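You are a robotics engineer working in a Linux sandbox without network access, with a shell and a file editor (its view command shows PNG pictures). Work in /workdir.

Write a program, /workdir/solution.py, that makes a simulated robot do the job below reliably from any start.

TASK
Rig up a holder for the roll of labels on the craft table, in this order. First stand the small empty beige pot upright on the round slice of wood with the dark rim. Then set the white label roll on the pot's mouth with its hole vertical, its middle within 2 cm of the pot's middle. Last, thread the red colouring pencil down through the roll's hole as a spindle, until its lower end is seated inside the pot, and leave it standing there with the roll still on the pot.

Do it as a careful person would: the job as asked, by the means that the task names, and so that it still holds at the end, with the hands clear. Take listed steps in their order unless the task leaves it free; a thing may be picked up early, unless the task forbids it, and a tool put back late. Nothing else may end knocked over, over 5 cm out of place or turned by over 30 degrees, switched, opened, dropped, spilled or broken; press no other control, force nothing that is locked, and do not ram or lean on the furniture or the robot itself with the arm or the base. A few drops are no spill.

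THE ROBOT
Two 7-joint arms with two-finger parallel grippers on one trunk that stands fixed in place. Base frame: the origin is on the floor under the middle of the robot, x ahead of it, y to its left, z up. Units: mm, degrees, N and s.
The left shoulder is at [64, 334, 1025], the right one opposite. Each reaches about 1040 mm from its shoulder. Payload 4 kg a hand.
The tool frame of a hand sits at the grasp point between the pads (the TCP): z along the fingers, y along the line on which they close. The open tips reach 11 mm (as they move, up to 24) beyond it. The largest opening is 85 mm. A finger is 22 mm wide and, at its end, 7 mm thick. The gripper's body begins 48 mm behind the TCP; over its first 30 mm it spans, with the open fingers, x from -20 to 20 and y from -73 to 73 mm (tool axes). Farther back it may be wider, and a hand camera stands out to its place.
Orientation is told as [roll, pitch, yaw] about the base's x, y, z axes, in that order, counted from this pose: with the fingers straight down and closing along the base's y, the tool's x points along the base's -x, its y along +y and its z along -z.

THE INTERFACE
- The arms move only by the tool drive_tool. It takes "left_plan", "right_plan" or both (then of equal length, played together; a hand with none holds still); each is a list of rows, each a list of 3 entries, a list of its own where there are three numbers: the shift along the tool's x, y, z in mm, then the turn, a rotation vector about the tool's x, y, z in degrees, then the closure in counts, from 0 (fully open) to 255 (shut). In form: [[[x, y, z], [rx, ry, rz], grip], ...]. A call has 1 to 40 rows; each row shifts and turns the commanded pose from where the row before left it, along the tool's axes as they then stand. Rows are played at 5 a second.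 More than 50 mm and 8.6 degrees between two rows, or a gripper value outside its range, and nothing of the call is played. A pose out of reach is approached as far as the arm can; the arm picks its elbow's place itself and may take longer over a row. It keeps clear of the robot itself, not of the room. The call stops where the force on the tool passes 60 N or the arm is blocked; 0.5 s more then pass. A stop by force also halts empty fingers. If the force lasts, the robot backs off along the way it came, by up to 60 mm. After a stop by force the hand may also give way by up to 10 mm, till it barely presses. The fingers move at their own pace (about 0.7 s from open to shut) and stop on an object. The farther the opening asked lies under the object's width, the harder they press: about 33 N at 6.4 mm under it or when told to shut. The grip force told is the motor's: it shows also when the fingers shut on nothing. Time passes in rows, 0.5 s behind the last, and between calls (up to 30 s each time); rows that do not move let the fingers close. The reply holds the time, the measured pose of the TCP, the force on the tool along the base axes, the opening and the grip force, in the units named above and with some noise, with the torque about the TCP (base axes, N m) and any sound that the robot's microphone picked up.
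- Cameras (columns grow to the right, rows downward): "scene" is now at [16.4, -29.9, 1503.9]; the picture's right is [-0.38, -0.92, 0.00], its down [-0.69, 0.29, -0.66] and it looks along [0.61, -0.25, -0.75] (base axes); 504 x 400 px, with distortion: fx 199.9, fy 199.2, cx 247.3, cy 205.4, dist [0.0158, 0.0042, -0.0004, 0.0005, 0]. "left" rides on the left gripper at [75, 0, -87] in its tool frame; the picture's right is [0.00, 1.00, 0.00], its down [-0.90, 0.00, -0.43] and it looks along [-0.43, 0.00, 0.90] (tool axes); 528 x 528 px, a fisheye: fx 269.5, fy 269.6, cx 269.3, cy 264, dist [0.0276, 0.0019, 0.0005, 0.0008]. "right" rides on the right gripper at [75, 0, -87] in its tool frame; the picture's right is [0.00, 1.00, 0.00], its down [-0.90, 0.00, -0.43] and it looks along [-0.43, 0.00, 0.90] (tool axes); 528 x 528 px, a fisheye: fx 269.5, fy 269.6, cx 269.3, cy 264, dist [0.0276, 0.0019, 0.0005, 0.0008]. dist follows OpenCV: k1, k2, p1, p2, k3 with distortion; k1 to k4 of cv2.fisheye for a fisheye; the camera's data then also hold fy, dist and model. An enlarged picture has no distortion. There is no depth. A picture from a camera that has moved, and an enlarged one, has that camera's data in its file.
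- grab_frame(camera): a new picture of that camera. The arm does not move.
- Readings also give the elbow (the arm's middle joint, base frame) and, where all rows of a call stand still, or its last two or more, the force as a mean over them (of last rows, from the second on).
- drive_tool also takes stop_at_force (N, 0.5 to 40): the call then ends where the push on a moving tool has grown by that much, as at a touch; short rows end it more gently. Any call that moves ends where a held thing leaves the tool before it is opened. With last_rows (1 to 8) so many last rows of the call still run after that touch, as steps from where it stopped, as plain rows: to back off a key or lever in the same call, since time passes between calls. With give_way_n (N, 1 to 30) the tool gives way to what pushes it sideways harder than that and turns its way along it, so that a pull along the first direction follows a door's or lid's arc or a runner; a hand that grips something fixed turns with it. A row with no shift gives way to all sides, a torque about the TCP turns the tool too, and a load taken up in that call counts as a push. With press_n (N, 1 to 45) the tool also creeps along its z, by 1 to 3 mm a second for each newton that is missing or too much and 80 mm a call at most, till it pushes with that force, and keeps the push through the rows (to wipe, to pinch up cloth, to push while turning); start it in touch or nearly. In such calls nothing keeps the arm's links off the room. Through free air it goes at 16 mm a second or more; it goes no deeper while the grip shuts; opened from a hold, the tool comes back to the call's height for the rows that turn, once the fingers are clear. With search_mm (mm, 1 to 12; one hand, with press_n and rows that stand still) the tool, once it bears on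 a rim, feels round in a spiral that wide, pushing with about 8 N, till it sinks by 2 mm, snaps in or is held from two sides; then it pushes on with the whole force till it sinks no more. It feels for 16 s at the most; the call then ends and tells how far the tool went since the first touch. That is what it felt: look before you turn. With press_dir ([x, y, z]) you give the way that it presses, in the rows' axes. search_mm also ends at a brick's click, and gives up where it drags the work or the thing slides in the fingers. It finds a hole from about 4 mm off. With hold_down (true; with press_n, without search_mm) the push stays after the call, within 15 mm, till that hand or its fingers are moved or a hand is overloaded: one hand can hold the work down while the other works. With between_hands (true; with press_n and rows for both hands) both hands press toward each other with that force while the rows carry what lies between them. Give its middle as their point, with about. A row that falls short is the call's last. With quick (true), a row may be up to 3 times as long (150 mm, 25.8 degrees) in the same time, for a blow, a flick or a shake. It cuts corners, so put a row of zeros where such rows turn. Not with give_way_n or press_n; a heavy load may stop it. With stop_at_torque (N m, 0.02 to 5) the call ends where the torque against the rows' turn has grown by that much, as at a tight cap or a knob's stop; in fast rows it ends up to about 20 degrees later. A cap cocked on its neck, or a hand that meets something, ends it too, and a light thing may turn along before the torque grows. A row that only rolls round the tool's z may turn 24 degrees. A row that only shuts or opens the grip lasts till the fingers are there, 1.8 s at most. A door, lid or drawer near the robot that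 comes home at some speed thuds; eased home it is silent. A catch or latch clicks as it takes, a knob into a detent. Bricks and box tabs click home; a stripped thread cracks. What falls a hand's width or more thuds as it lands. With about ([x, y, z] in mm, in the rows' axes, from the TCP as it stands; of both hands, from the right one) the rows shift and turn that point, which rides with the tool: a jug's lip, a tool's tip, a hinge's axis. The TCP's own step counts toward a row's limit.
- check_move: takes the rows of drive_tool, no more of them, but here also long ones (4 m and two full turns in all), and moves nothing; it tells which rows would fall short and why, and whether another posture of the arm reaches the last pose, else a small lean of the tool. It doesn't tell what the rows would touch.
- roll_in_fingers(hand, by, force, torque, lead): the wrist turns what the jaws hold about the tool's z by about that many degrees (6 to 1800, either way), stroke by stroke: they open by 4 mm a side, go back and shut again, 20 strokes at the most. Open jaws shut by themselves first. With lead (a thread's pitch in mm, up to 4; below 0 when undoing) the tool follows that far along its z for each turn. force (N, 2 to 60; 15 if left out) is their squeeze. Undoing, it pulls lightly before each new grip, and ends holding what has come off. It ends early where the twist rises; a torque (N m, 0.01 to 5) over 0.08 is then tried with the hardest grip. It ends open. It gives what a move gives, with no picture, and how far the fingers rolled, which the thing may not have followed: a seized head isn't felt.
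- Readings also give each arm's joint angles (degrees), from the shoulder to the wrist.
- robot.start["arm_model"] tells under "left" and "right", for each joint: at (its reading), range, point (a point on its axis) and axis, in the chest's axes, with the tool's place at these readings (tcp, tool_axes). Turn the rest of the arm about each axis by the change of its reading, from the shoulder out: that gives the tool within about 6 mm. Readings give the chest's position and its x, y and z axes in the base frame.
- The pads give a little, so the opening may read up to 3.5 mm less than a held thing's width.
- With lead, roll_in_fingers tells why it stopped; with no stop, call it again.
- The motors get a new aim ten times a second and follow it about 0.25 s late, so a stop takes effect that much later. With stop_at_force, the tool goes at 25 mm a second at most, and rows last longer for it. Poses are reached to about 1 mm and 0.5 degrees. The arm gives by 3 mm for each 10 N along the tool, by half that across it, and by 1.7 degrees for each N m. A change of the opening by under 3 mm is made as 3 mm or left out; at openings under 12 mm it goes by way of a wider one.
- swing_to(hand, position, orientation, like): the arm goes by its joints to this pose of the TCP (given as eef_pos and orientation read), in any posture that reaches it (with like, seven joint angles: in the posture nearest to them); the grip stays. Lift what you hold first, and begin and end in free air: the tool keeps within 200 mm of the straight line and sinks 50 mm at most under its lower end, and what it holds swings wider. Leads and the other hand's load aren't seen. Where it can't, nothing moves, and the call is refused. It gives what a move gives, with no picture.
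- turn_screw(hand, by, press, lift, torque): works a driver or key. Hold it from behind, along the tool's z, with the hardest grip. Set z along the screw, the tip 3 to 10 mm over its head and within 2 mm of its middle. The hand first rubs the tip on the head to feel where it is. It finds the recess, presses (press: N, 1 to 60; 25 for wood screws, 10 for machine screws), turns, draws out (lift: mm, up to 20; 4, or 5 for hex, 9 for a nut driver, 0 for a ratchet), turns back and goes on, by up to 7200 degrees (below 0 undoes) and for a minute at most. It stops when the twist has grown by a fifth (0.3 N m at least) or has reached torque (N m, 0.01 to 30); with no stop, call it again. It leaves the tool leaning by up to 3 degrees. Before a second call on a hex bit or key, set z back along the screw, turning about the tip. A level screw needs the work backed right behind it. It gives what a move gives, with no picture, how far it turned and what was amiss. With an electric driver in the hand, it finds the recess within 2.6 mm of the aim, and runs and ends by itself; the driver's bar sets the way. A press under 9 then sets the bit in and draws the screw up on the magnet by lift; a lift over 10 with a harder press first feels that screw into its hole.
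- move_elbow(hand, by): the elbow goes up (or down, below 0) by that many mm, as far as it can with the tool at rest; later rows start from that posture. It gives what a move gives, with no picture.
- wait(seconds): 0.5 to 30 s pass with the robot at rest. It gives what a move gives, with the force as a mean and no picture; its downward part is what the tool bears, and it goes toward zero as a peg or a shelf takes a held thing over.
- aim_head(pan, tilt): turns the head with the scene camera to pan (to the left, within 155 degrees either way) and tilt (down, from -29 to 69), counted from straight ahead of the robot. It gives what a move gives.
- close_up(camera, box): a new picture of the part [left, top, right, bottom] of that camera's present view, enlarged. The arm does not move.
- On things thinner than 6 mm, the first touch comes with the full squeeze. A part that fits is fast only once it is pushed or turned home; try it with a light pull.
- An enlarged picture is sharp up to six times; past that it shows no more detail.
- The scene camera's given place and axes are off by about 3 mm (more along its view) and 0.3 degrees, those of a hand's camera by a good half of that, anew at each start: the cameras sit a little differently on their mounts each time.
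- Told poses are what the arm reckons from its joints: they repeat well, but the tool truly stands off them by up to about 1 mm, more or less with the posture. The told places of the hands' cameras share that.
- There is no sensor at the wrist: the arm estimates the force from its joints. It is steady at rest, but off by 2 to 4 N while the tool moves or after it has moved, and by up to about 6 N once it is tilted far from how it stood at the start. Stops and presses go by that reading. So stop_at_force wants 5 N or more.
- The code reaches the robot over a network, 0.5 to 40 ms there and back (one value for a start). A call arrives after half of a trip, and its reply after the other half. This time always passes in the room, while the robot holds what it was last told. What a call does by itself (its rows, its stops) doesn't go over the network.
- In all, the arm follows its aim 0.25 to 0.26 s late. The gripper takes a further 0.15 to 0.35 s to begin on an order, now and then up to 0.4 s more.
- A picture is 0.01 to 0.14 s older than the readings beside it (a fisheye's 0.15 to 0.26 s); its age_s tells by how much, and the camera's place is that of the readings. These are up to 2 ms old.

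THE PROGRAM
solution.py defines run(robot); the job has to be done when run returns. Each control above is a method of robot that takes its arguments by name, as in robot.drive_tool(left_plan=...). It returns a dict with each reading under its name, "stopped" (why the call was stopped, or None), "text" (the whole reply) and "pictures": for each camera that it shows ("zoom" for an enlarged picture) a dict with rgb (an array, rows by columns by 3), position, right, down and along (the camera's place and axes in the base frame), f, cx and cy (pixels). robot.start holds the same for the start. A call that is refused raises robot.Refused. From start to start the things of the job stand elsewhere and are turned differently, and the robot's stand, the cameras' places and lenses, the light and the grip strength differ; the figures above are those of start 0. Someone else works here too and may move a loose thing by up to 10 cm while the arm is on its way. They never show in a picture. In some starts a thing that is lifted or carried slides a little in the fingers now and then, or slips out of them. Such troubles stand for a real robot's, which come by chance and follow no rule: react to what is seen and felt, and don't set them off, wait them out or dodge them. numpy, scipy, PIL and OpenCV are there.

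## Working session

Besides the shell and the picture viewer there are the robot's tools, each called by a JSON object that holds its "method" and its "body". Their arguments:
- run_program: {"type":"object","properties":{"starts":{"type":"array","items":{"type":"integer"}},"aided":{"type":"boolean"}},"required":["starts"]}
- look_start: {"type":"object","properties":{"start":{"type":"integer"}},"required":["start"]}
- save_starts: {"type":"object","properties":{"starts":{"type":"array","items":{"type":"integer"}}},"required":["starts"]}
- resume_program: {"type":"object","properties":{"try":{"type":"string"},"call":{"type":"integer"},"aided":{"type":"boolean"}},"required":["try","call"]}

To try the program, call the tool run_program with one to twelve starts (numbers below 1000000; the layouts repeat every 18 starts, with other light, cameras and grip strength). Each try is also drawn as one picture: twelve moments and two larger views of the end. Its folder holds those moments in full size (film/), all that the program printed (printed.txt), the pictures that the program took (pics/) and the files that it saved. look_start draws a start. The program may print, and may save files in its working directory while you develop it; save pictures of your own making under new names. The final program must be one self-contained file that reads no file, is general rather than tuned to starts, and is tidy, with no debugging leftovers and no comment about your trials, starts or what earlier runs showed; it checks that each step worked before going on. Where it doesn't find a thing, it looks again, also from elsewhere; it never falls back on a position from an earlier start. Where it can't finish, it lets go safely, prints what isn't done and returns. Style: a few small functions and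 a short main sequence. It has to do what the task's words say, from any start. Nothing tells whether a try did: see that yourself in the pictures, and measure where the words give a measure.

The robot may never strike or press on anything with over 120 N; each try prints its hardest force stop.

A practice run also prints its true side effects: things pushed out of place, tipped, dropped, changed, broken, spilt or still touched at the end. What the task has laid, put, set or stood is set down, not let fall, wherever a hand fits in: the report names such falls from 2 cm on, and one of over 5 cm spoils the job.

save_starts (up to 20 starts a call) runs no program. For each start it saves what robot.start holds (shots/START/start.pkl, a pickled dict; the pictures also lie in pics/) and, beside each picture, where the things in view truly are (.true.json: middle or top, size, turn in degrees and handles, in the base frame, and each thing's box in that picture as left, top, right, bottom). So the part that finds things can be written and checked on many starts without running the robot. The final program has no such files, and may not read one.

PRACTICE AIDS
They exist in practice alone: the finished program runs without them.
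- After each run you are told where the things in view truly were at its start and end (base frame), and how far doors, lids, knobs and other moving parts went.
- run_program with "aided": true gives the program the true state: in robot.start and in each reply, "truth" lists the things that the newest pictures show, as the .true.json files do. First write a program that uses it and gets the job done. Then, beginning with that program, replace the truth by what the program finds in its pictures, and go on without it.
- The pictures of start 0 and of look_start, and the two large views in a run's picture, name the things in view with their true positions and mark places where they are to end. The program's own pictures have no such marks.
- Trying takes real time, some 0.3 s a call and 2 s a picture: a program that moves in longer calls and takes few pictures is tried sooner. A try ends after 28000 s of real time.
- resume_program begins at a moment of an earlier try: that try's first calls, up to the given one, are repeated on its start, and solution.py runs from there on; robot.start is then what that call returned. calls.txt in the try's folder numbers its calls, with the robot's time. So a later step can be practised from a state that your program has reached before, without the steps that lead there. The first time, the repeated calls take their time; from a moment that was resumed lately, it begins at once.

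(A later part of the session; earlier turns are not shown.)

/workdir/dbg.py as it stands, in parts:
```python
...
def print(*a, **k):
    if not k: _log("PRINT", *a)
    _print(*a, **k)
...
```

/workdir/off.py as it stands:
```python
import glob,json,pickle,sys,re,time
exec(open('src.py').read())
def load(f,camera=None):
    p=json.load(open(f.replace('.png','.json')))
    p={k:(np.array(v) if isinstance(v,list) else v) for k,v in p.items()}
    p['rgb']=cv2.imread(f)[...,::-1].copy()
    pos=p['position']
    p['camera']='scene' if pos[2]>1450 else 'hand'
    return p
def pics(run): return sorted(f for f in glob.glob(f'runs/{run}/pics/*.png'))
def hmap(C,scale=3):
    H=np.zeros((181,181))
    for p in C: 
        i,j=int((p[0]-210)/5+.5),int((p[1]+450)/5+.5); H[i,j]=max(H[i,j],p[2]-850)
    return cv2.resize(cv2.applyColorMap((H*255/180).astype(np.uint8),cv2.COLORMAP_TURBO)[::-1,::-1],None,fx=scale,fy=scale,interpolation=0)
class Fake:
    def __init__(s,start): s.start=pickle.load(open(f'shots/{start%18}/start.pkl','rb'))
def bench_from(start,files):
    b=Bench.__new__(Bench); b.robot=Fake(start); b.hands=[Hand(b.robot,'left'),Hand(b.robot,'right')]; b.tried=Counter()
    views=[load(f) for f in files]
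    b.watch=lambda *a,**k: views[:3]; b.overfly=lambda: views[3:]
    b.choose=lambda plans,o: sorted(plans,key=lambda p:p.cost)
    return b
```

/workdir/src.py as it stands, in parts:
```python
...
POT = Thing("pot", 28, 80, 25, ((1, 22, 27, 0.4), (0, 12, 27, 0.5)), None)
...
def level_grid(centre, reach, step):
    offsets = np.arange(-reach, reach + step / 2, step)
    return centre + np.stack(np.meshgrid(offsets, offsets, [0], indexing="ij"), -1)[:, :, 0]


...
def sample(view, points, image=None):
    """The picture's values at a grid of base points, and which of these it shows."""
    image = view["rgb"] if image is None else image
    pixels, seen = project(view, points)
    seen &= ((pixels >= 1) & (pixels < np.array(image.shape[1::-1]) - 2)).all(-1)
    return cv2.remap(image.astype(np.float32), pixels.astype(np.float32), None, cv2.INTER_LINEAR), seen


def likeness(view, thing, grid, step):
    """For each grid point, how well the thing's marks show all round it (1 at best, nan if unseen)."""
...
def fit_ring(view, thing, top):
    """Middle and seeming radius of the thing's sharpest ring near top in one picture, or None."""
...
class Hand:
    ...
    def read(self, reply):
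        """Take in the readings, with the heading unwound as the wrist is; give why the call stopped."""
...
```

{"method": "run_program", "body": {"starts": [19,20,21,22,23,24,25,26,27,28,29,30], "aided": false}}

```text
start 19: the program ran to its end; ended at 343 s after 173 calls; force stops 0; side effects: none; picture: runs/012_start19/film.png
truly, at the start (base frame, mm): stir stick pot middle [691.0, -262.0, 900.0], turned 58.0 degrees; wood round middle [674.0, -16.0, 864.0], turned 113.0 degrees; label roll middle [650.0, 277.0, 890.0], turned 60.0 degrees; colouring pencil middle [615.0, 185.0, 863.0], turned 5.0 degrees
truly, at the end (base frame, mm): stir stick pot middle [675.0, -16.0, 908.0], turned 78.0 degrees; wood round middle [674.0, -16.0, 864.0], turned 113.0 degrees; label roll middle [676.0, -16.0, 978.0], turned 41.0 degrees; colouring pencil middle [675.0, -15.0, 951.0], turned -119.0 degrees
truly, parts that move: pencil sharpener crank turns from 0 (shut) to 360 (open) degrees: 0 at the start, 0 to 0 on the way, 0 at the end; roller embosser crank turns from 0 (shut) to 360 (open) degrees: 0 at the start, 0 to 0 on the way, 0 at the end
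Setback: the pot is not to be seen where it was
Setback: the pot is not to be seen where it was
The holder is rigged.

start 20: the program ran to its end; ended at 339 s after 167 calls; force stops 0; side effects: none; picture: runs/012_start20/film.png
truly, at the start (base frame, mm): stir stick pot middle [806.0, 16.0, 900.0], turned 7.0 degrees; wood round middle [643.0, -2.0, 864.0], turned 94.0 degrees; label roll middle [656.0, -163.0, 890.0], turned -72.0 degrees; colouring pencil middle [471.0, -77.0, 863.0], turned -132.0 degrees; pencil sharpener crank middle [323.0, 120.0, 954.0], turned to 0.0 degrees (shut 0.0, open 360.0); pencil sharpener middle [390.0, 120.0, 922.0], turned 0.0 degrees; gold foil seal middle [360.0, 270.0, 874.0], turned 180.0 degrees; gold foil seal middle [420.0, 270.0, 874.0], turned 180.0 degrees; foil seal rack middle [420.0, 270.0, 867.0], turned 180.0 degrees; gold foil seal middle [480.0, 270.0, 874.0], turned 180.0 degrees; colouring pencil middle [589.0, 131.0, 863.0], turned 180.0 degrees; colouring pencil middle [589.0, 103.0, 863.0], turned 180.0 degrees; seal embosser lever middle [390.0, 515.0, 993.0], turned to -0.0 degrees (shut 0.0, open 55.0); greeting card middle [637.0, 235.0, 874.0], turned 180.0 degrees
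truly, at the end (base frame, mm): stir stick pot middle [645.0, -3.0, 908.0], turned -1.0 degrees; wood round middle [643.0, -2.0, 864.0], turned 94.0 degrees; label roll middle [645.0, -3.0, 978.0], turned -61.0 degrees; colouring pencil middle [644.0, -3.0, 951.0], turned -89.0 degrees; seal embosser lever middle [390.0, 515.0, 993.0], turned to -0.0 degrees (shut 0.0, open 55.0); seal embosser middle [390.0, 470.0, 888.0], turned 0.0 degrees; roller embosser crank middle [730.0, 356.0, 995.0], turned to 0.0 degrees (shut 0.0, open 360.0); gold foil seal middle [420.0, 270.0, 874.0], turned 180.0 degrees; gold foil seal middle [480.0, 270.0, 874.0], turned 180.0 degrees; roller embosser roller middle [730.0, 470.0, 923.0], turned to -0.0 degrees (shut 0.0, open 360.0); foil seal rack middle [420.0, 270.0, 867.0], turned 180.0 degrees; gold foil seal middle [360.0, 270.0, 874.0], turned 180.0 degrees; roller embosser middle [730.0, 470.0, 927.0], turned 90.0 degrees
truly, parts that move: pencil sharpener crank turns from 0 (shut) to 360 (open) degrees: 0 at the start, 0 to 0 on the way, 0 at the end; seal embosser lever turns from 0 (shut) to 55 (open) degrees: -0 at the start, -0 to -0 on the way, -0 at the end; roller embosser crank turns from 0 (shut) to 360 (open) degrees: 0 at the start, 0 to 0 on the way, 0 at the end; roller embosser roller turns from 0 (shut) to 360 (open) degrees: -0 at the start, -0 to -0 on the way, -0 at the end
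Setback: the label roll is not to be seen where it was
Setback: the pot is not to be seen where it was
The holder is rigged.

start 21: the program ran to its end; ended at 394 s after 201 calls; force stops 0; side effects: none; picture: runs/012_start21/film.png
truly, at the start (base frame, mm): stir stick pot middle [875.0, 16.0, 900.0], turned 120.0 degrees; wood round middle [667.0, -43.0, 864.0], turned 4.0 degrees; label roll middle [430.0, 14.0, 890.0], turned -82.0 degrees; colouring pencil middle [665.0, 52.0, 863.0], turned 7.0 degrees; pencil sharpener crank middle [323.0, 170.0, 954.0], turned to 0.0 degrees (shut 0.0, open 360.0); pencil sharpener middle [390.0, 170.0, 922.0], turned 0.0 degrees; gold foil seal middle [420.0, 320.0, 874.0], turned -180.0 degrees; gold foil seal middle [360.0, 320.0, 874.0], turned -180.0 degrees; gold foil seal middle [480.0, 320.0, 874.0], turned -180.0 degrees; foil seal rack middle [420.0, 320.0, 867.0], turned -180.0 degrees; colouring pencil middle [589.0, 181.0, 863.0], turned -180.0 degrees; colouring pencil middle [589.0, 153.0, 863.0], turned -180.0 degrees; greeting card middle [637.0, 285.0, 874.0], turned -180.0 degrees; seal embosser lever middle [390.0, 565.0, 993.0], turned to -0.0 degrees (shut 0.0, open 55.0); roller embosser crank middle [730.0, 406.0, 995.0], turned to 0.0 degrees (shut 0.0, open 360.0); seal embosser middle [390.0, 520.0, 888.0], turned 0.0 degrees
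truly, at the end (base frame, mm): stir stick pot middle [667.0, -43.0, 908.0], turned 111.0 degrees; wood round middle [667.0, -43.0, 864.0], turned 4.0 degrees; label roll middle [667.0, -42.0, 978.0], turned -100.0 degrees; colouring pencil middle [665.0, -43.0, 951.0], turned 87.0 degrees; seal embosser lever middle [390.0, 566.0, 993.0], turned to -0.0 degrees (shut 0.0, open 55.0); seal embosser middle [390.0, 520.0, 888.0], turned 0.0 degrees; roller embosser crank middle [730.0, 406.0, 995.0], turned to 0.0 degrees (shut 0.0, open 360.0); gold foil seal middle [420.0, 320.0, 874.0], turned -180.0 degrees; gold foil seal middle [480.0, 320.0, 874.0], turned -180.0 degrees; foil seal rack middle [420.0, 320.0, 867.0], turned -180.0 degrees; gold foil seal middle [360.0, 320.0, 874.0], turned -180.0 degrees; roller embosser roller middle [730.0, 520.0, 923.0], turned to -0.0 degrees (shut 0.0, open 360.0); pencil sharpener crank middle [323.0, 170.0, 954.0], turned to 0.0 degrees (shut 0.0, open 360.0); roller embosser middle [730.0, 520.0, 927.0], turned 90.0 degrees; greeting card middle [637.0, 285.0, 874.0], turned -180.0 degrees; pencil sharpener middle [390.0, 170.0, 922.0], turned 0.0 degrees
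truly, parts that move: pencil sharpener crank turns from 0 (shut) to 360 (open) degrees: 0 at the start, 0 to 0 on the way, 0 at the end; seal embosser lever turns from 0 (shut) to 55 (open) degrees: -0 at the start, -0 to -0 on the way, -0 at the end; roller embosser crank turns from 0 (shut) to 360 (open) degrees: 0 at the start, 0 to 0 on the way, 0 at the end; roller embosser roller turns from 0 (shut) to 360 (open) degrees: -0 at the start, -0 to -0 on the way, -0 at the end
Setback: the pot is not to be seen where it was
Setback: the left hand was stopped: stopped in row 12 (left hand): the arm was blocked (upper arm on something outside); the commanded pose is now the measured one
The holder is rigged.

start 22: the program ran to its end; ended at 224 s after 134 calls; force stops 0; side effects: none; picture: runs/012_start22/film.png
truly, at the start (base frame, mm): stir stick pot middle [977.0, -63.0, 900.0], turned -130.0 degrees; wood round middle [823.0, -216.0, 864.0], turned 80.0 degrees; label roll middle [546.0, -172.0, 890.0], turned 118.0 degrees; colouring pencil middle [669.0, -11.0, 863.0], turned -36.0 degrees; pencil sharpener crank middle [323.0, 70.0, 954.0], turned to 0.0 degrees (shut 0.0, open 360.0); pencil sharpener middle [390.0, 70.0, 922.0], turned 0.0 degrees; gold foil seal middle [420.0, 220.0, 874.0], turned 180.0 degrees; gold foil seal middle [480.0, 220.0, 874.0], turned 180.0 degrees; foil seal rack middle [420.0, 220.0, 867.0], turned 180.0 degrees; gold foil seal middle [360.0, 220.0, 874.0], turned 180.0 degrees; colouring pencil middle [589.0, 81.0, 863.0], turned 180.0 degrees; colouring pencil middle [589.0, 53.0, 863.0], turned 180.0 degrees; greeting card middle [637.0, 185.0, 874.0], turned 180.0 degrees; roller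 embosser crank middle [730.0, 306.0, 995.0], turned to 0.0 degrees (shut 0.0, open 360.0); greeting card middle [740.0, 185.0, 874.0], turned 180.0 degrees; seal embosser lever middle [390.0, 465.0, 993.0], turned to -0.0 degrees (shut 0.0, open 55.0)
truly, at the end (base frame, mm): stir stick pot middle [824.0, -216.0, 908.0], turned -138.0 degrees; wood round middle [823.0, -216.0, 864.0], turned 80.0 degrees; label roll middle [824.0, -216.0, 978.0], turned 109.0 degrees; colouring pencil middle [824.0, -216.0, 951.0], turned -7.0 degrees; seal embosser lever middle [390.0, 465.0, 993.0], turned to -0.0 degrees (shut 0.0, open 55.0); seal embosser middle [390.0, 420.0, 888.0], turned 0.0 degrees; roller embosser crank middle [730.0, 306.0, 995.0], turned to 0.0 degrees (shut 0.0, open 360.0); roller embosser roller middle [730.0, 420.0, 923.0], turned to -0.0 degrees (shut 0.0, open 360.0); roller embosser middle [730.0, 420.0, 927.0], turned 90.0 degrees; gold foil seal middle [420.0, 220.0, 874.0], turned 180.0 degrees; gold foil seal middle [480.0, 220.0, 874.0], turned 180.0 degrees; foil seal rack middle [420.0, 220.0, 867.0], turned 180.0 degrees; gold foil seal middle [360.0, 220.0, 874.0], turned 180.0 degrees
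truly, parts that move: pencil sharpener crank turns from 0 (shut) to 360 (open) degrees: 0 at the start, 0 to 0 on the way, 0 at the end; roller embosser crank turns from 0 (shut) to 360 (open) degrees: 0 at the start, 0 to 0 on the way, 0 at the end; seal embosser lever turns from 0 (shut) to 55 (open) degrees: -0 at the start, -0 to -0 on the way, -0 at the end; roller embosser roller turns from 0 (shut) to 360 (open) degrees: -0 at the start, -0 to -0 on the way, -0 at the end
The holder is rigged.

start 23: the program ran to its end; ended at 285 s after 159 calls; force stops 0; side effects: none; picture: runs/012_start23/film.png
truly, at the start (base frame, mm): stir stick pot middle [939.0, -72.0, 900.0], turned -62.0 degrees; wood round middle [628.0, -154.0, 864.0], turned -88.0 degrees; label roll middle [352.0, -58.0, 890.0], turned -30.0 degrees; colouring pencil middle [496.0, -62.0, 863.0], turned -80.0 degrees; pencil sharpener crank middle [323.0, 70.0, 954.0], turned to 0.0 degrees (shut 0.0, open 360.0); pencil sharpener middle [390.0, 70.0, 922.0], turned 0.0 degrees; gold foil seal middle [360.0, 220.0, 874.0], turned 180.0 degrees; gold foil seal middle [420.0, 220.0, 874.0], turned 180.0 degrees; foil seal rack middle [420.0, 220.0, 867.0], turned 180.0 degrees; gold foil seal middle [480.0, 220.0, 874.0], turned 180.0 degrees; colouring pencil middle [589.0, 81.0, 863.0], turned 180.0 degrees; colouring pencil middle [589.0, 53.0, 863.0], turned 180.0 degrees; greeting card middle [637.0, 185.0, 874.0], turned 180.0 degrees; seal embosser lever middle [390.0, 465.0, 993.0], turned to -0.0 degrees (shut 0.0, open 55.0)
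truly, at the end (base frame, mm): stir stick pot middle [627.0, -154.0, 908.0], turned -62.0 degrees; wood round middle [628.0, -154.0, 864.0], turned -88.0 degrees; label roll middle [627.0, -154.0, 978.0], turned -16.0 degrees; colouring pencil middle [624.0, -153.0, 951.0], turned 106.0 degrees; seal embosser lever middle [390.0, 465.0, 993.0], turned to -0.0 degrees (shut 0.0, open 55.0); seal embosser middle [390.0, 420.0, 888.0], turned 0.0 degrees; roller embosser crank middle [730.0, 306.0, 995.0], turned to 0.0 degrees (shut 0.0, open 360.0); roller embosser roller middle [730.0, 420.0, 923.0], turned to -0.0 degrees (shut 0.0, open 360.0); roller embosser middle [730.0, 420.0, 927.0], turned 90.0 degrees; gold foil seal middle [420.0, 220.0, 874.0], turned 180.0 degrees; gold foil seal middle [480.0, 220.0, 874.0], turned 180.0 degrees; foil seal rack middle [420.0, 220.0, 867.0], turned 180.0 degrees; gold foil seal middle [360.0, 220.0, 874.0], turned 180.0 degrees
truly, parts that move: pencil sharpener crank turns from 0 (shut) to 360 (open) degrees: 0 at the start, 0 to 0 on the way, 0 at the end; seal embosser lever turns from 0 (shut) to 55 (open) degrees: -0 at the start, -0 to -0 on the way, -0 at the end; roller embosser crank turns from 0 (shut) to 360 (open) degrees: 0 at the start, 0 to 0 on the way, 0 at the end; roller embosser roller turns from 0 (shut) to 360 (open) degrees: -0 at the start, -0 to -0 on the way, -0 at the end
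Setback: the label roll is not to be seen where it was
The holder is rigged.

start 24: the program ran to its end; ended at 288 s after 173 calls; force stops 0; side effects: none; picture: runs/012_start24/film.png
truly, at the start (base frame, mm): stir stick pot middle [924.0, 41.0, 900.0], turned 139.0 degrees; wood round middle [771.0, -84.0, 864.0], turned -102.0 degrees; label roll middle [404.0, -66.0, 890.0], turned 121.0 degrees; colouring pencil middle [601.0, -44.0, 863.0], turned 43.0 degrees; pencil sharpener crank middle [373.0, 170.0, 954.0], turned to 0.0 degrees (shut 0.0, open 360.0); pencil sharpener middle [440.0, 170.0, 922.0], turned 0.0 degrees; gold foil seal middle [410.0, 320.0, 874.0], turned 180.0 degrees; gold foil seal middle [470.0, 320.0, 874.0], turned 180.0 degrees; foil seal rack middle [470.0, 320.0, 867.0], turned 180.0 degrees; gold foil seal middle [530.0, 320.0, 874.0], turned 180.0 degrees; colouring pencil middle [639.0, 181.0, 863.0], turned 180.0 degrees; colouring pencil middle [639.0, 153.0, 863.0], turned 180.0 degrees; seal embosser lever middle [440.0, 565.0, 993.0], turned to -0.0 degrees (shut 0.0, open 55.0); greeting card middle [687.0, 285.0, 874.0], turned 180.0 degrees; seal embosser middle [440.0, 520.0, 888.0], turned 0.0 degrees; roller embosser crank middle [780.0, 406.0, 995.0], turned to 0.0 degrees (shut 0.0, open 360.0)
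truly, at the end (base frame, mm): stir stick pot middle [771.0, -84.0, 908.0], turned 128.0 degrees; wood round middle [771.0, -84.0, 864.0], turned -102.0 degrees; label roll middle [772.0, -84.0, 978.0], turned 155.0 degrees; colouring pencil middle [775.0, -87.0, 951.0], turned -30.0 degrees; seal embosser lever middle [440.0, 565.0, 993.0], turned to -0.0 degrees (shut 0.0, open 55.0); seal embosser middle [440.0, 520.0, 888.0], turned 0.0 degrees; gold foil seal middle [470.0, 320.0, 874.0], turned 180.0 degrees; gold foil seal middle [410.0, 320.0, 874.0], turned 180.0 degrees; gold foil seal middle [530.0, 320.0, 874.0], turned 180.0 degrees; foil seal rack middle [470.0, 320.0, 867.0], turned 180.0 degrees; roller embosser crank middle [780.0, 406.0, 995.0], turned to 0.0 degrees (shut 0.0, open 360.0); pencil sharpener crank middle [373.0, 170.0, 954.0], turned to 0.0 degrees (shut 0.0, open 360.0); pencil sharpener middle [440.0, 170.0, 922.0], turned 0.0 degrees; roller embosser roller middle [780.0, 520.0, 923.0], turned to -0.0 degrees (shut 0.0, open 360.0)
truly, parts that move: pencil sharpener crank turns from 0 (shut) to 360 (open) degrees: 0 at the start, 0 to 0 on the way, 0 at the end; seal embosser lever turns from 0 (shut) to 55 (open) degrees: -0 at the start, -0 to -0 on the way, -0 at the end; roller embosser crank turns from 0 (shut) to 360 (open) degrees: 0 at the start, 0 to 0 on the way, 0 at the end; roller embosser roller turns from 0 (shut) to 360 (open) degrees: -0 at the start, -0 to -0 on the way, -0 at the end
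Setback: the right hand was stopped: stopped in row 5 (right hand): the held thing left the tool; the commanded pose is now the measured one
The holder is rigged.

start 25: the program ran to its end; ended at 357 s after 192 calls; force stops 0; side effects: none; picture: runs/012_start25/film.png
truly, at the start (base frame, mm): stir stick pot middle [518.0, -256.0, 900.0], turned 70.0 degrees; wood round middle [640.0, -125.0, 864.0], turned -27.0 degrees; label roll middle [522.0, 227.0, 890.0], turned -115.0 degrees; colouring pencil middle [607.0, 148.0, 863.0], turned -176.0 degrees
truly, at the end (base frame, mm): stir stick pot middle [639.0, -127.0, 908.0], turned 97.0 degrees; wood round middle [640.0, -125.0, 864.0], turned -27.0 degrees; label roll middle [640.0, -126.0, 978.0], turned -145.0 degrees; colouring pencil middle [639.0, -126.0, 951.0], turned 141.0 degrees; pencil sharpener crank middle [770.0, 427.0, 954.0], turned to 0.0 degrees (shut 0.0, open 360.0)
truly, parts that move: pencil sharpener crank turns from 0 (shut) to 360 (open) degrees: 0 at the start, 0 to 0 on the way, 0 at the end; roller embosser crank turns from 0 (shut) to 360 (open) degrees: 0 at the start, 0 to 0 on the way, 0 at the end
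Setback: the pot is not to be seen where it was
Setback: the right hand was stopped: stopped in row 5 (right hand): the held thing left the tool; the commanded pose is now the measured one
The holder is rigged.

start 26: the program ran to its end; ended at 289 s after 163 calls; force stops 0; side effects: none; picture: runs/012_start26/film.png
truly, at the start (base frame, mm): stir stick pot middle [897.0, -15.0, 900.0], turned -63.0 degrees; wood round middle [757.0, -116.0, 864.0], turned -11.0 degrees; label roll middle [637.0, -158.0, 890.0], turned 136.0 degrees; colouring pencil middle [423.0, -19.0, 863.0], turned 16.0 degrees; pencil sharpener crank middle [373.0, 120.0, 954.0], turned to 0.0 degrees (shut 0.0, open 360.0); pencil sharpener middle [440.0, 120.0, 922.0], turned 0.0 degrees; gold foil seal middle [470.0, 270.0, 874.0], turned 180.0 degrees; gold foil seal middle [410.0, 270.0, 874.0], turned 180.0 degrees; foil seal rack middle [470.0, 270.0, 867.0], turned 180.0 degrees; gold foil seal middle [530.0, 270.0, 874.0], turned 180.0 degrees; colouring pencil middle [639.0, 131.0, 863.0], turned 180.0 degrees; colouring pencil middle [639.0, 103.0, 863.0], turned 180.0 degrees; greeting card middle [687.0, 235.0, 874.0], turned 180.0 degrees; seal embosser lever middle [440.0, 515.0, 993.0], turned to -0.0 degrees (shut 0.0, open 55.0); roller embosser crank middle [780.0, 356.0, 995.0], turned to 0.0 degrees (shut 0.0, open 360.0); seal embosser middle [440.0, 470.0, 888.0], turned 0.0 degrees
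truly, at the end (base frame, mm): stir stick pot middle [757.0, -117.0, 908.0], turned -78.0 degrees; wood round middle [757.0, -116.0, 864.0], turned -11.0 degrees; label roll middle [757.0, -117.0, 978.0], turned -168.0 degrees; colouring pencil middle [752.0, -119.0, 951.0], turned -163.0 degrees; seal embosser lever middle [440.0, 515.0, 993.0], turned to -0.0 degrees (shut 0.0, open 55.0); seal embosser middle [440.0, 470.0, 888.0], turned 0.0 degrees; gold foil seal middle [470.0, 270.0, 874.0], turned 180.0 degrees; gold foil seal middle [410.0, 270.0, 874.0], turned 180.0 degrees; gold foil seal middle [530.0, 270.0, 874.0], turned 180.0 degrees; foil seal rack middle [470.0, 270.0, 867.0], turned 180.0 degrees; roller embosser crank middle [780.0, 356.0, 995.0], turned to 0.0 degrees (shut 0.0, open 360.0); roller embosser roller middle [780.0, 470.0, 923.0], turned to -0.0 degrees (shut 0.0, open 360.0); pencil sharpener crank middle [373.0, 120.0, 954.0], turned to 0.0 degrees (shut 0.0, open 360.0)
truly, parts that move: pencil sharpener crank turns from 0 (shut) to 360 (open) degrees: 0 at the start, 0 to 0 on the way, 0 at the end; seal embosser lever turns from 0 (shut) to 55 (open) degrees: -0 at the start, -0 to -0 on the way, -0 at the end; roller embosser crank turns from 0 (shut) to 360 (open) degrees: 0 at the start, 0 to 0 on the way, 0 at the end; roller embosser roller turns from 0 (shut) to 360 (open) degrees: -0 at the start, -0 to -0 on the way, -0 at the end
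Setback: the left hand was stopped: stopped in row 5 (left hand): the held thing left the tool; the commanded pose is now the measured one
The holder is rigged.

start 27: the program ran to its end; ended at 249 s after 135 calls; force stops 0; side effects: none; picture: runs/012_start27/film.png
truly, at the start (base frame, mm): stir stick pot middle [906.0, -101.0, 900.0], turned -72.0 degrees; wood round middle [629.0, -128.0, 864.0], turned -7.0 degrees; label roll middle [425.0, -87.0, 890.0], turned -130.0 degrees; colouring pencil middle [657.0, -65.0, 863.0], turned -179.0 degrees; pencil sharpener crank middle [323.0, 120.0, 954.0], turned to 0.0 degrees (shut 0.0, open 360.0); pencil sharpener middle [390.0, 120.0, 922.0], turned 0.0 degrees; gold foil seal middle [360.0, 270.0, 874.0], turned 180.0 degrees; gold foil seal middle [420.0, 270.0, 874.0], turned 180.0 degrees; foil seal rack middle [420.0, 270.0, 867.0], turned 180.0 degrees; gold foil seal middle [480.0, 270.0, 874.0], turned 180.0 degrees; colouring pencil middle [589.0, 103.0, 863.0], turned 180.0 degrees; colouring pencil middle [589.0, 131.0, 863.0], turned 180.0 degrees; greeting card middle [637.0, 235.0, 874.0], turned 180.0 degrees
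truly, at the end (base frame, mm): stir stick pot middle [628.0, -128.0, 908.0], turned -61.0 degrees; wood round middle [629.0, -128.0, 864.0], turned -7.0 degrees; label roll middle [629.0, -128.0, 978.0], turned -121.0 degrees; colouring pencil middle [632.0, -126.0, 951.0], turned -40.0 degrees; seal embosser lever middle [390.0, 515.0, 993.0], turned to -0.0 degrees (shut 0.0, open 55.0); seal embosser middle [390.0, 470.0, 888.0], turned 0.0 degrees; roller embosser crank middle [730.0, 356.0, 995.0], turned to 0.0 degrees (shut 0.0, open 360.0); gold foil seal middle [420.0, 270.0, 874.0], turned 180.0 degrees; gold foil seal middle [480.0, 270.0, 874.0], turned 180.0 degrees; roller embosser roller middle [730.0, 470.0, 923.0], turned to -0.0 degrees (shut 0.0, open 360.0); foil seal rack middle [420.0, 270.0, 867.0], turned 180.0 degrees; gold foil seal middle [360.0, 270.0, 874.0], turned 180.0 degrees; roller embosser middle [730.0, 470.0, 927.0], turned 90.0 degrees
truly, parts that move: pencil sharpener crank turns from 0 (shut) to 360 (open) degrees: 0 at the start, 0 to 0 on the way, 0 at the end; seal embosser lever turns from 0 (shut) to 55 (open) degrees: -0 at the start, -0 to -0 on the way, -0 at the end; roller embosser crank turns from 0 (shut) to 360 (open) degrees: 0 at the start, 0 to 0 on the way, 0 at the end; roller embosser roller turns from 0 (shut) to 360 (open) degrees: -0 at the start, -0 to -0 on the way, -0 at the end
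The holder is rigged.

start 28: the program ran to its end; ended at 438 s after 221 calls; force stops 0; side effects: none; picture: runs/012_start28/film.png
truly, at the start (base frame, mm): stir stick pot middle [881.0, -112.0, 900.0], turned -170.0 degrees; wood round middle [663.0, -35.0, 864.0], turned 172.0 degrees; label roll middle [465.0, -44.0, 890.0], turned -85.0 degrees; colouring pencil middle [594.0, -39.0, 863.0], turned -92.0 degrees; pencil sharpener crank middle [323.0, 70.0, 954.0], turned to 0.0 degrees (shut 0.0, open 360.0); pencil sharpener middle [390.0, 70.0, 922.0], turned 0.0 degrees; gold foil seal middle [360.0, 220.0, 874.0], turned 180.0 degrees; gold foil seal middle [420.0, 220.0, 874.0], turned 180.0 degrees; foil seal rack middle [420.0, 220.0, 867.0], turned 180.0 degrees; gold foil seal middle [480.0, 220.0, 874.0], turned 180.0 degrees; colouring pencil middle [589.0, 81.0, 863.0], turned 180.0 degrees; colouring pencil middle [589.0, 53.0, 863.0], turned 180.0 degrees; greeting card middle [637.0, 185.0, 874.0], turned 180.0 degrees; seal embosser lever middle [390.0, 465.0, 993.0], turned to -0.0 degrees (shut 0.0, open 55.0); seal embosser middle [390.0, 420.0, 888.0], turned 0.0 degrees
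truly, at the end (base frame, mm): stir stick pot middle [663.0, -35.0, 908.0], turned -169.0 degrees; wood round middle [663.0, -35.0, 864.0], turned 172.0 degrees; label roll middle [663.0, -35.0, 978.0], turned -34.0 degrees; colouring pencil middle [663.0, -35.0, 951.0], turned -67.0 degrees; seal embosser lever middle [390.0, 465.0, 993.0], turned to -0.0 degrees (shut 0.0, open 55.0); seal embosser middle [390.0, 420.0, 888.0], turned 0.0 degrees; roller embosser crank middle [730.0, 306.0, 995.0], turned to 0.0 degrees (shut 0.0, open 360.0); roller embosser roller middle [730.0, 420.0, 923.0], turned to -0.0 degrees (shut 0.0, open 360.0); roller embosser middle [730.0, 420.0, 927.0], turned 90.0 degrees; gold foil seal middle [420.0, 220.0, 874.0], turned 180.0 degrees; gold foil seal middle [480.0, 220.0, 874.0], turned 180.0 degrees; foil seal rack middle [420.0, 220.0, 867.0], turned 180.0 degrees; gold foil seal middle [360.0, 220.0, 874.0], turned 180.0 degrees
truly, parts that move: pencil sharpener crank turns from 0 (shut) to 360 (open) degrees: 0 at the start, 0 to 0 on the way, 0 at the end; seal embosser lever turns from 0 (shut) to 55 (open) degrees: -0 at the start, -0 to -0 on the way, -0 at the end; roller embosser crank turns from 0 (shut) to 360 (open) degrees: 0 at the start, 0 to 0 on the way, 0 at the end; roller embosser roller turns from 0 (shut) to 360 (open) degrees: -0 at the start, -0 to -0 on the way, -0 at the end
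Setback: the pot is not to be seen where it was
Setback: the pot slid in the fingers
Setback: the label roll slid in the fingers
The holder is rigged.

start 29: the program ran to its end; ended at 370 s after 208 calls; force stops 0; side effects: none; picture: runs/012_start29/film.png
truly, at the start (base frame, mm): stir stick pot middle [701.0, 33.0, 900.0], turned -94.0 degrees; wood round middle [815.0, -167.0, 864.0], turned -11.0 degrees; label roll middle [546.0, 49.0, 890.0], turned 167.0 degrees; colouring pencil middle [403.0, -14.0, 863.0], turned -26.0 degrees; pencil sharpener crank middle [323.0, 120.0, 954.0], turned to 0.0 degrees (shut 0.0, open 360.0); pencil sharpener middle [390.0, 120.0, 922.0], turned 0.0 degrees; gold foil seal middle [360.0, 270.0, 874.0], turned 180.0 degrees; gold foil seal middle [420.0, 270.0, 874.0], turned 180.0 degrees; foil seal rack middle [420.0, 270.0, 867.0], turned 180.0 degrees; gold foil seal middle [480.0, 270.0, 874.0], turned 180.0 degrees; colouring pencil middle [589.0, 103.0, 863.0], turned 180.0 degrees; colouring pencil middle [589.0, 131.0, 863.0], turned 180.0 degrees; greeting card middle [637.0, 235.0, 874.0], turned 180.0 degrees; seal embosser lever middle [390.0, 515.0, 993.0], turned to -0.0 degrees (shut 0.0, open 55.0)
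truly, at the end (base frame, mm): stir stick pot middle [815.0, -168.0, 908.0], turned -112.0 degrees; wood round middle [815.0, -167.0, 864.0], turned -11.0 degrees; label roll middle [814.0, -167.0, 978.0], turned 169.0 degrees; colouring pencil middle [812.0, -163.0, 951.0], turned 146.0 degrees; seal embosser lever middle [390.0, 515.0, 993.0], turned to -0.0 degrees (shut 0.0, open 55.0); seal embosser middle [390.0, 470.0, 888.0], turned 0.0 degrees; roller embosser crank middle [730.0, 356.0, 995.0], turned to 0.0 degrees (shut 0.0, open 360.0); gold foil seal middle [420.0, 270.0, 874.0], turned 180.0 degrees; gold foil seal middle [480.0, 270.0, 874.0], turned 180.0 degrees; roller embosser roller middle [730.0, 470.0, 923.0], turned to -0.0 degrees (shut 0.0, open 360.0); foil seal rack middle [420.0, 270.0, 867.0], turned 180.0 degrees; gold foil seal middle [360.0, 270.0, 874.0], turned 180.0 degrees; roller embosser middle [730.0, 470.0, 927.0], turned 90.0 degrees
truly, parts that move: pencil sharpener crank turns from 0 (shut) to 360 (open) degrees: 0 at the start, 0 to 0 on the way, 0 at the end; seal embosser lever turns from 0 (shut) to 55 (open) degrees: -0 at the start, -0 to -0 on the way, -0 at the end; roller embosser crank turns from 0 (shut) to 360 (open) degrees: 0 at the start, 0 to 0 on the way, 0 at the end; roller embosser roller turns from 0 (shut) to 360 (open) degrees: -0 at the start, -0 to -0 on the way, -0 at the end
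Setback: the label roll is not to be seen where it was
Setback: the pot is not to be seen where it was
The holder is rigged.

start 30: the program ran to its end; ended at 335 s after 161 calls; force stops 0; side effects: none; picture: runs/012_start30/film.png
truly, at the start (base frame, mm): stir stick pot middle [505.0, -249.0, 900.0], turned 43.0 degrees; wood round middle [609.0, 38.0, 864.0], turned -17.0 degrees; label roll middle [567.0, 169.0, 890.0], turned 70.0 degrees; colouring pencil middle [737.0, 268.0, 863.0], turned 15.0 degrees; colouring pencil middle [753.0, 161.0, 863.0], turned 90.0 degrees; foam dauber middle [750.0, -20.0, 910.0], turned 90.0 degrees; filled resin mould middle [750.0, -220.0, 866.0], turned 90.0 degrees; colouring pencil middle [781.0, 161.0, 863.0], turned 90.0 degrees
truly, at the end (base frame, mm): stir stick pot middle [609.0, 40.0, 908.0], turned 60.0 degrees; wood round middle [609.0, 38.0, 864.0], turned -17.0 degrees; label roll middle [609.0, 40.0, 978.0], turned 59.0 degrees; colouring pencil middle [608.0, 42.0, 951.0], turned -88.0 degrees; pencil sharpener crank middle [770.0, 427.0, 954.0], turned to 0.0 degrees (shut 0.0, open 360.0)
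truly, parts that move: pencil sharpener crank turns from 0 (shut) to 360 (open) degrees: 0 at the start, 0 to 0 on the way, 0 at the end; roller embosser crank turns from 0 (shut) to 360 (open) degrees: 0 at the start, 0 to 0 on the way, 0 at the end
Setback: the pot is not to be seen where it was
Setback: the pot slid in the fingers
The holder is rigged.
```

```bash
cd /workdir; grep -B12 -A12 "PRINT Setback: the left hand was" runs/012_start21/log.txt | grep -v "close_up\|grab_frame" | cut -c1-210
```

```text
[ 221.9] find_pencil [['left'], [671.3, 52.5, 863.5], 110] -> [[743.5, 60.6, 863.5], [596.2, 42.8, 863.5]]
[ 223.7] #131 drive_tool l [729.8, 59.4, 946.1] [0.0, 12.0, -173.3] q [18, 59, -27, 34, 31, 81, -40] F [-0.8, 0.8, -0.3] w 24.5 0.0   
[ 224.8] #132 drive_tool l [730.8, 59.7, 909.6] [0.0, 12.0, -173.2] q [16, 60, -29, 38, 33, 76, -42] F [-0.8, 0.6, -0.6] w 24.5 0.1   
[ 226.7] #133 drive_tool l [731.0, 57.9, 890.5] [0.0, 12.0, -173.3] q [16, 61, -28, 40, 33, 74, -43] F [0.1, 0.3, -0.3] w 24.5 0.0 {'stop_at_force': 8}  
[ 229.7] #134 drive_tool l [731.2, 58.1, 887.0] [0.0, 12.2, -172.7] q [16, 61, -28, 41, 33, 73, -44] F [-1.4, 0.7, 4.0] w 24.5 0.5 {'stop_at_force': 6}  
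[ 230.6] #135 drive_tool l [731.3, 58.1, 887.0] [0.0, 12.1, -172.7] q [16, 61, -28, 41, 33, 73, -44] F [-1.0, 0.6, 3.0] w 24.5 0.4   
[ 232.3] #136 drive_tool l [731.6, 58.6, 887.3] [0.0, 12.3, -172.7] q [16, 61, -28, 41, 33, 73, -44] F [-0.3, 1.3, 3.9] w 6.8 42.0   
[ 233.9] #137 drive_tool l [721.8, 61.9, 944.5] [0.0, 12.3, -172.7] q [17, 57, -28, 38, 32, 79, -42] F [-0.1, -0.2, -1.0] w 6.8 41.6   
[ 236.2] #138 drive_tool l [694.6, 74.7, 1059.7] [0.1, 14.6, -172.8] q [17, 49, -30, 34, 32, 89, -40] F [-1.2, -0.4, -1.1] w 6.8 41.3   
[ 240.7] #139 drive_tool l [678.9, 28.3, 1149.6] [0.0, 34.9, 103.6] q [-2, 51, -62, 33, 22, 84, 44] F [-0.2, 0.5, 1.2] w 6.8 41.0   
[ 244.4] #140 drive_tool l [662.8, -9.4, 1183.5] [-32.1, 85.6, 71.6] q [-30, 71, -92, 80, 1, 26, 73] F [1.6, 0.5, 1.4] w 6.8 41.5  stopped in row 12 (left hand): the arm was blocked (upper arm on something outs
[ 244.4] PRINT Setback: the left hand was stopped: stopped in row 12 (left hand): the arm was blocked (upper arm on something outside); the commanded pose is now the measured one
[ 247.6] #141 drive_tool l [678.2, 28.0, 1149.4] [-0.1, 35.0, 103.5] q [-1, 49, -56, 34, 16, 83, 46] F [0.9, 0.7, -0.7] w 6.8 41.5   
[ 252.1] #142 drive_tool l [694.8, 75.0, 1060.1] [0.0, 14.5, -172.9] q [19, 48, -24, 34, 27, 88, -38] F [-0.7, 0.8, 0.4] w 6.8 41.5   
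[ 255.2] #143 drive_tool l [722.3, 62.5, 944.2] [0.1, 12.6, -172.8] q [18, 56, -22, 39, 26, 77, -40] F [-0.6, 0.6, 0.0] w 6.8 41.6   
[ 263.8] #144 drive_tool l [721.7, 62.5, 911.2] [0.0, 12.1, -172.8] q [18, 57, -22, 43, 26, 73, -42] F [-2.0, -0.2, 1.1] w 6.8 41.1 {'stop_at_force': 6}  
[ 271.3] #145 drive_tool l [721.9, 62.4, 887.3] [-0.3, 12.9, -172.8] q [18, 58, -22, 46, 28, 69, -44] F [0.4, 0.8, 3.1] w 6.8 42.0 {'stop_at_force': 6}  
[ 272.5] #146 drive_tool l [722.3, 63.7, 887.0] [-0.3, 12.9, -172.8] q [17, 58, -22, 46, 28, 69, -44] F [-1.4, 1.6, 4.1] w 26.7 0.0   
[ 274.4] #147 drive_tool l [722.5, 62.2, 955.6] [0.2, 12.8, -172.7] q [18, 56, -22, 38, 26, 79, -40] F [-0.7, 0.4, 0.8] w 26.7 0.0   
[ 276.7] #148 drive_tool l [667.0, 85.3, 1149.3] [0.2, 20.4, -172.8] q [20, 40, -23, 36, 28, 90, -39] F [-0.4, -1.0, 0.1] w 26.7 0.1   
[ 278.3] #149 drive_tool l [667.3, 84.5, 1149.8] [-0.1, 20.9, -172.5] q [20, 40, -23, 36, 29, 90, -40] F [-0.3, -0.1, -0.2] w 85.2 0.0   
[ 285.8] #150 swing_to l [450.3, 470.0, 1220.4] [0.2, 57.8, 120.3] q [-88, 28, -55, 77, -35, 92, 95] F [1.6, 0.4, -0.4] w 85.2 0.0   
```

```bash
cd /workdir && for s in 19 20 21 23 25 28 29 30; do echo "== $s"; grep -B8 "PRINT Setback: the .* not to be seen" runs/012_start$s/log.txt | grep "find \[\|PRINT" | cut -c1-150; done; for s in 24 25 26; do echo "== $s";  grep -B4 "PRINT Setback: the .* hand was" runs/012_start$s/log.txt | cut -c1-150; done
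```

```text
== 19
[  66.2] find ['wood round', ['left'], [674.2, -16.8, 868.0], 20] -> [673.4, -16.8, 868.0]
[  69.0] find ['pot', ['left'], [689.9, -261.7, 940.0], 20] -> None
[  69.0] PRINT Setback: the pot is not to be seen where it was
[ 166.0] find ['wood round', ['scene', 'left', 'right'], [679.2, -17.2, 868.0], 50] -> [674.6, -17.1, 868.0]
[ 176.7] find ['pot', ['left'], [679.2, -17.2, 948.0], 20] -> None
[ 176.7] PRINT Setback: the pot is not to be seen where it was
== 20
[ 106.0] find ['pot', ['left'], [648.3, 0.7, 948.0], 20] -> [645.5, -3.5, 948.0]
[ 109.2] find ['label roll', ['left'], [656.9, -160.1, 920.0], 20] -> [655.7, -164.2, 920.0]
[ 111.0] find ['label roll', ['left'], [655.7, -164.2, 920.0], 20] -> None
[ 111.0] PRINT Setback: the label roll is not to be seen where it was
[ 154.9] find ['wood round', ['scene', 'left', 'right', 'left', 'left', 'right', 'right'], [647.9, -0.3, 868.0], 50] -> [644.9, 0.2, 868.0]
[ 167.5] find ['pot', ['right'], [647.9, -0.3, 948.0], 20] -> None
[ 167.5] PRINT Setback: the pot is not to be seen where it was
== 21
[  55.6] find ['wood round', ['right'], [667.6, -42.2, 868.0], 20] -> [667.0, -42.2, 868.0]
[  58.0] find ['pot', ['right'], [874.5, 17.0, 940.0], 20] -> [875.4, 17.1, 940.0]
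[  59.6] find ['pot', ['right'], [875.4, 17.1, 940.0], 20] -> None
[  59.6] PRINT Setback: the pot is not to be seen where it was
== 23
[ 112.5] find ['pot', ['right'], [627.1, -154.0, 948.0], 20] -> [627.1, -155.5, 948.0]
[ 115.6] find ['label roll', ['right'], [349.7, -58.0, 920.0], 20] -> [353.6, -58.5, 920.0]
[ 117.1] find ['label roll', ['right'], [353.6, -58.5, 920.0], 20] -> None
[ 117.1] PRINT Setback: the label roll is not to be seen where it was
== 25
[  56.5] find ['wood round', ['left'], [639.8, -122.7, 868.0], 20] -> [640.2, -122.2, 868.0]
[  58.8] find ['pot', ['left'], [517.0, -253.6, 940.0], 20] -> [519.1, -254.4, 940.0]
[  60.4] find ['pot', ['left'], [519.1, -254.4, 940.0], 20] -> None
[  60.4] PRINT Setback: the pot is not to be seen where it was
== 28
[  60.3] find ['wood round', ['right'], [663.2, -35.7, 868.0], 20] -> [662.2, -35.5, 868.0]
[  62.8] find ['pot', ['right'], [878.0, -111.8, 940.0], 20] -> [880.6, -113.3, 940.0]
[  64.3] find ['pot', ['right'], [880.6, -113.3, 940.0], 20] -> None
[  64.3] PRINT Setback: the pot is not to be seen where it was
== 29
[ 103.7] find ['pot', ['right'], [817.4, -171.1, 948.0], 20] -> [814.1, -168.4, 948.0]
[ 107.0] find ['label roll', ['right'], [544.2, 45.8, 920.0], 20] -> [546.4, 49.0, 920.0]
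[ 108.8] find ['label roll', ['right'], [546.4, 49.0, 920.0], 20] -> None
[ 108.8] PRINT Setback: the label roll is not to be seen where it was
[ 183.8] find ['pot', ['right'], [814.3, -169.1, 948.0], 12] -> None
[ 183.8] find ['pot', ['scene'], [814.3, -169.1, 948.0], 12] -> None
[ 183.8] find ['pot', ['left'], [814.3, -169.1, 948.0], 12] -> None
[ 183.8] PRINT Setback: the pot is not to be seen where it was
== 30
[  56.2] find ['wood round', ['left'], [609.2, 40.2, 868.0], 20] -> [609.1, 39.5, 868.0]
[  59.4] find ['pot', ['left'], [504.5, -246.8, 940.0], 20] -> [505.3, -248.2, 940.0]
[  61.0] find ['pot', ['left'], [505.3, -248.2, 940.0], 20] -> None
[  61.0] PRINT Setback: the pot is not to be seen where it was
== 24
[ 166.3] #112 drive_tool r [651.8, 4.7, 883.9] [-0.2, 0.2, -137.3] q [21, 64, -35, 35, 31, 86, 3] F [-0.5, -0.4, 5.4] w 24.0 0.0 {'stop_at_force': 6} 
[ 167.2] #113 drive_tool r [651.8, 4.7, 883.9] [0.0, 0.2, -137.3] q [21, 64, -35, 35, 31, 86, 3] F [-0.1, -0.1, 4.2] w 24.0 0.0   
[ 168.9] #114 drive_tool r [652.2, 4.2, 884.2] [0.0, 0.2, -137.4] q [21, 64, -35, 35, 31, 86, 3] F [0.6, -1.7, 4.2] w 6.8 23.8   
[ 170.2] #115 drive_tool r [634.7, -4.8, 942.7] [0.0, 0.3, -137.3] q [20, 58, -35, 37, 29, 90, 2] F [0.9, 0.2, -0.9] w 0.0 19.5  stopped in row 5 (rig
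[ 170.2] PRINT Setback: the right hand was stopped: stopped in row 5 (right hand): the held thing left the tool; the commanded pose is now the measure
== 25
[ 176.0] #89 grab_frame {'camera': 'right'}
[ 176.0] top_in_hand ['.', 'right', 'label roll'] -> [0.0, 2.1, 18.4]
[ 177.6] #90 drive_tool r [520.3, 225.2, 900.6] [0.5, 39.9, -129.0] q [28, 49, -39, 87, 76, 26, -59] F [-1.2, 1.0, 3.6] w 69.5 21.9   
[ 179.2] #91 drive_tool r [519.8, 225.2, 958.3] [-0.4, 40.0, -129.6] q [25, 46, -46, 83, 66, 33, -48] F [-1.0, 0.1, 3.1] w 65.5 0.1  stopped in row 5 
[ 179.2] PRINT Setback: the right hand was stopped: stopped in row 5 (right hand): the held thing left the tool; the commanded pose is now the measure
== 26
[ 164.1] #102 drive_tool l [495.9, 0.5, 885.6] [-0.2, -10.1, -164.7] q [19, 48, -28, 69, 13, 73, -60] F [1.4, 0.2, 0.5] w 24.5 0.0 {'stop_at_force': 6
[ 165.0] #103 drive_tool l [496.3, 0.8, 887.0] [0.1, -10.3, -164.9] q [19, 48, -28, 69, 13, 73, -59] F [0.8, -0.7, -0.1] w 24.5 0.0   
[ 166.4] #104 drive_tool l [496.4, 0.6, 887.1] [0.1, -10.3, -164.9] q [19, 48, -28, 69, 13, 73, -59] F [0.9, -0.8, -0.3] w 6.6 24.7   
[ 167.9] #105 drive_tool l [496.4, 0.7, 946.8] [0.1, -10.3, -164.9] q [20, 45, -28, 64, 11, 81, -59] F [1.6, -0.3, -0.1] w 0.0 20.2  stopped in row 5 
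[ 167.9] PRINT Setback: the left hand was stopped: stopped in row 5 (left hand): the held thing left the tool; the commanded pose is now the measured 
```

```bash
cd /workdir && cat > picat.py <<'E'
import re,glob
def pics_at(run,t):
    files=[f for f in sorted(glob.glob(f'runs/{run}/pics/*.png')) if '/000_' not in f]; k=0; out=[]
    for line in open(f'runs/{run}/log.txt'):
        m=re.match(r"\[ *([\d.]+)\] #\d+ (grab_frame|close_up)",line)
        if m:
            if abs(float(m[1])-t)<0.35: out.append(files[k])
            k+=1
    return out
E
cat > t_a.py <<'E'
exec(open('off.py').read()); from picat import pics_at
ims=[]
for run,t,c in (('012_start19',69.0,(689.9,-261.7,940)),('012_start19',176.7,(679.2,-17.2,948)),('012_start20',167.5,(647.9,-.3,948)),('012_start29',183.8,(814.3,-169.1,948))):
  for f in pics_at(run,t):
    v=load(f); c=np.array(c,float)
    g=level_grid(c,62,2.0); sc=likeness(v,POT,g,2.0)
    if not np.isfinite(sc).any(): print(f,'unseen'); pk=c
    else: pk=g[np.unravel_index(np.nanargmax(sc),sc.shape)]; print(f,np.nanmax(sc).round(2), pk, fit_ring(v,POT,pk),[np.nanmax(likeness(v,POT._replace(marks=(m,)),g,2.0)).round(2) for m in POT.marks])
    r=sample(v,level_grid(c,50,100/299))[0].astype(np.uint8)[::-1,::-1]
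    ims.append(np.vstack([cv2.resize(v['rgb'],(300,300),interpolation=cv2.INTER_AREA),cv2.resize(r,(300,300))]))
cv2.imwrite('pics/a.png',np.hstack(ims)[...,::-1])
E
python t_a.py
```

```text
runs/012_start19/pics/032_left.png 0.44 [ 691.9 -265.7  940. ] (array([ 690.63943811, -262.39394652,  940.        ]), np.float64(24.788634976497292)) [np.float32(0.78), np.float32(0.46)]
runs/012_start19/pics/102_left.png 0.85 [675.2 -17.2 948. ] (array([676.80399258, -18.44655612, 948.        ]), np.float64(22.10171264134466)) [np.float32(0.85), np.float32(0.98)]
runs/012_start20/pics/101_right.png 0.86 [ 6.479e+02 -3.000e-01  9.480e+02] (array([6.46955635e+02, 8.14946235e-01, 9.48000000e+02]), np.float64(22.78299748261041)) [np.float32(0.86), np.float32(1.0)]
runs/012_start29/pics/125_right.png 0.35 [ 824.3 -163.1  948. ] (array([ 815.43014552, -168.66362749,  948.        ]), np.float64(24.861487074921893)) [np.float32(0.35), np.float32(0.97)]
runs/012_start29/pics/126_right.png 0.36 [ 824.3 -163.1  948. ] (array([ 815.31872298, -168.51928563,  948.        ]), np.float64(24.84349695367573)) [np.float32(0.36), np.float32(0.98)]
runs/012_start29/pics/127_zoom.png 0.48 [ 808.3 -161.1  948. ] None [np.float32(0.59), np.float32(0.63)]
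runs/012_start29/pics/128_zoom.png 0.44 [ 782.3 -167.1  948. ] None [np.float32(0.44), np.float32(0.86)]
```

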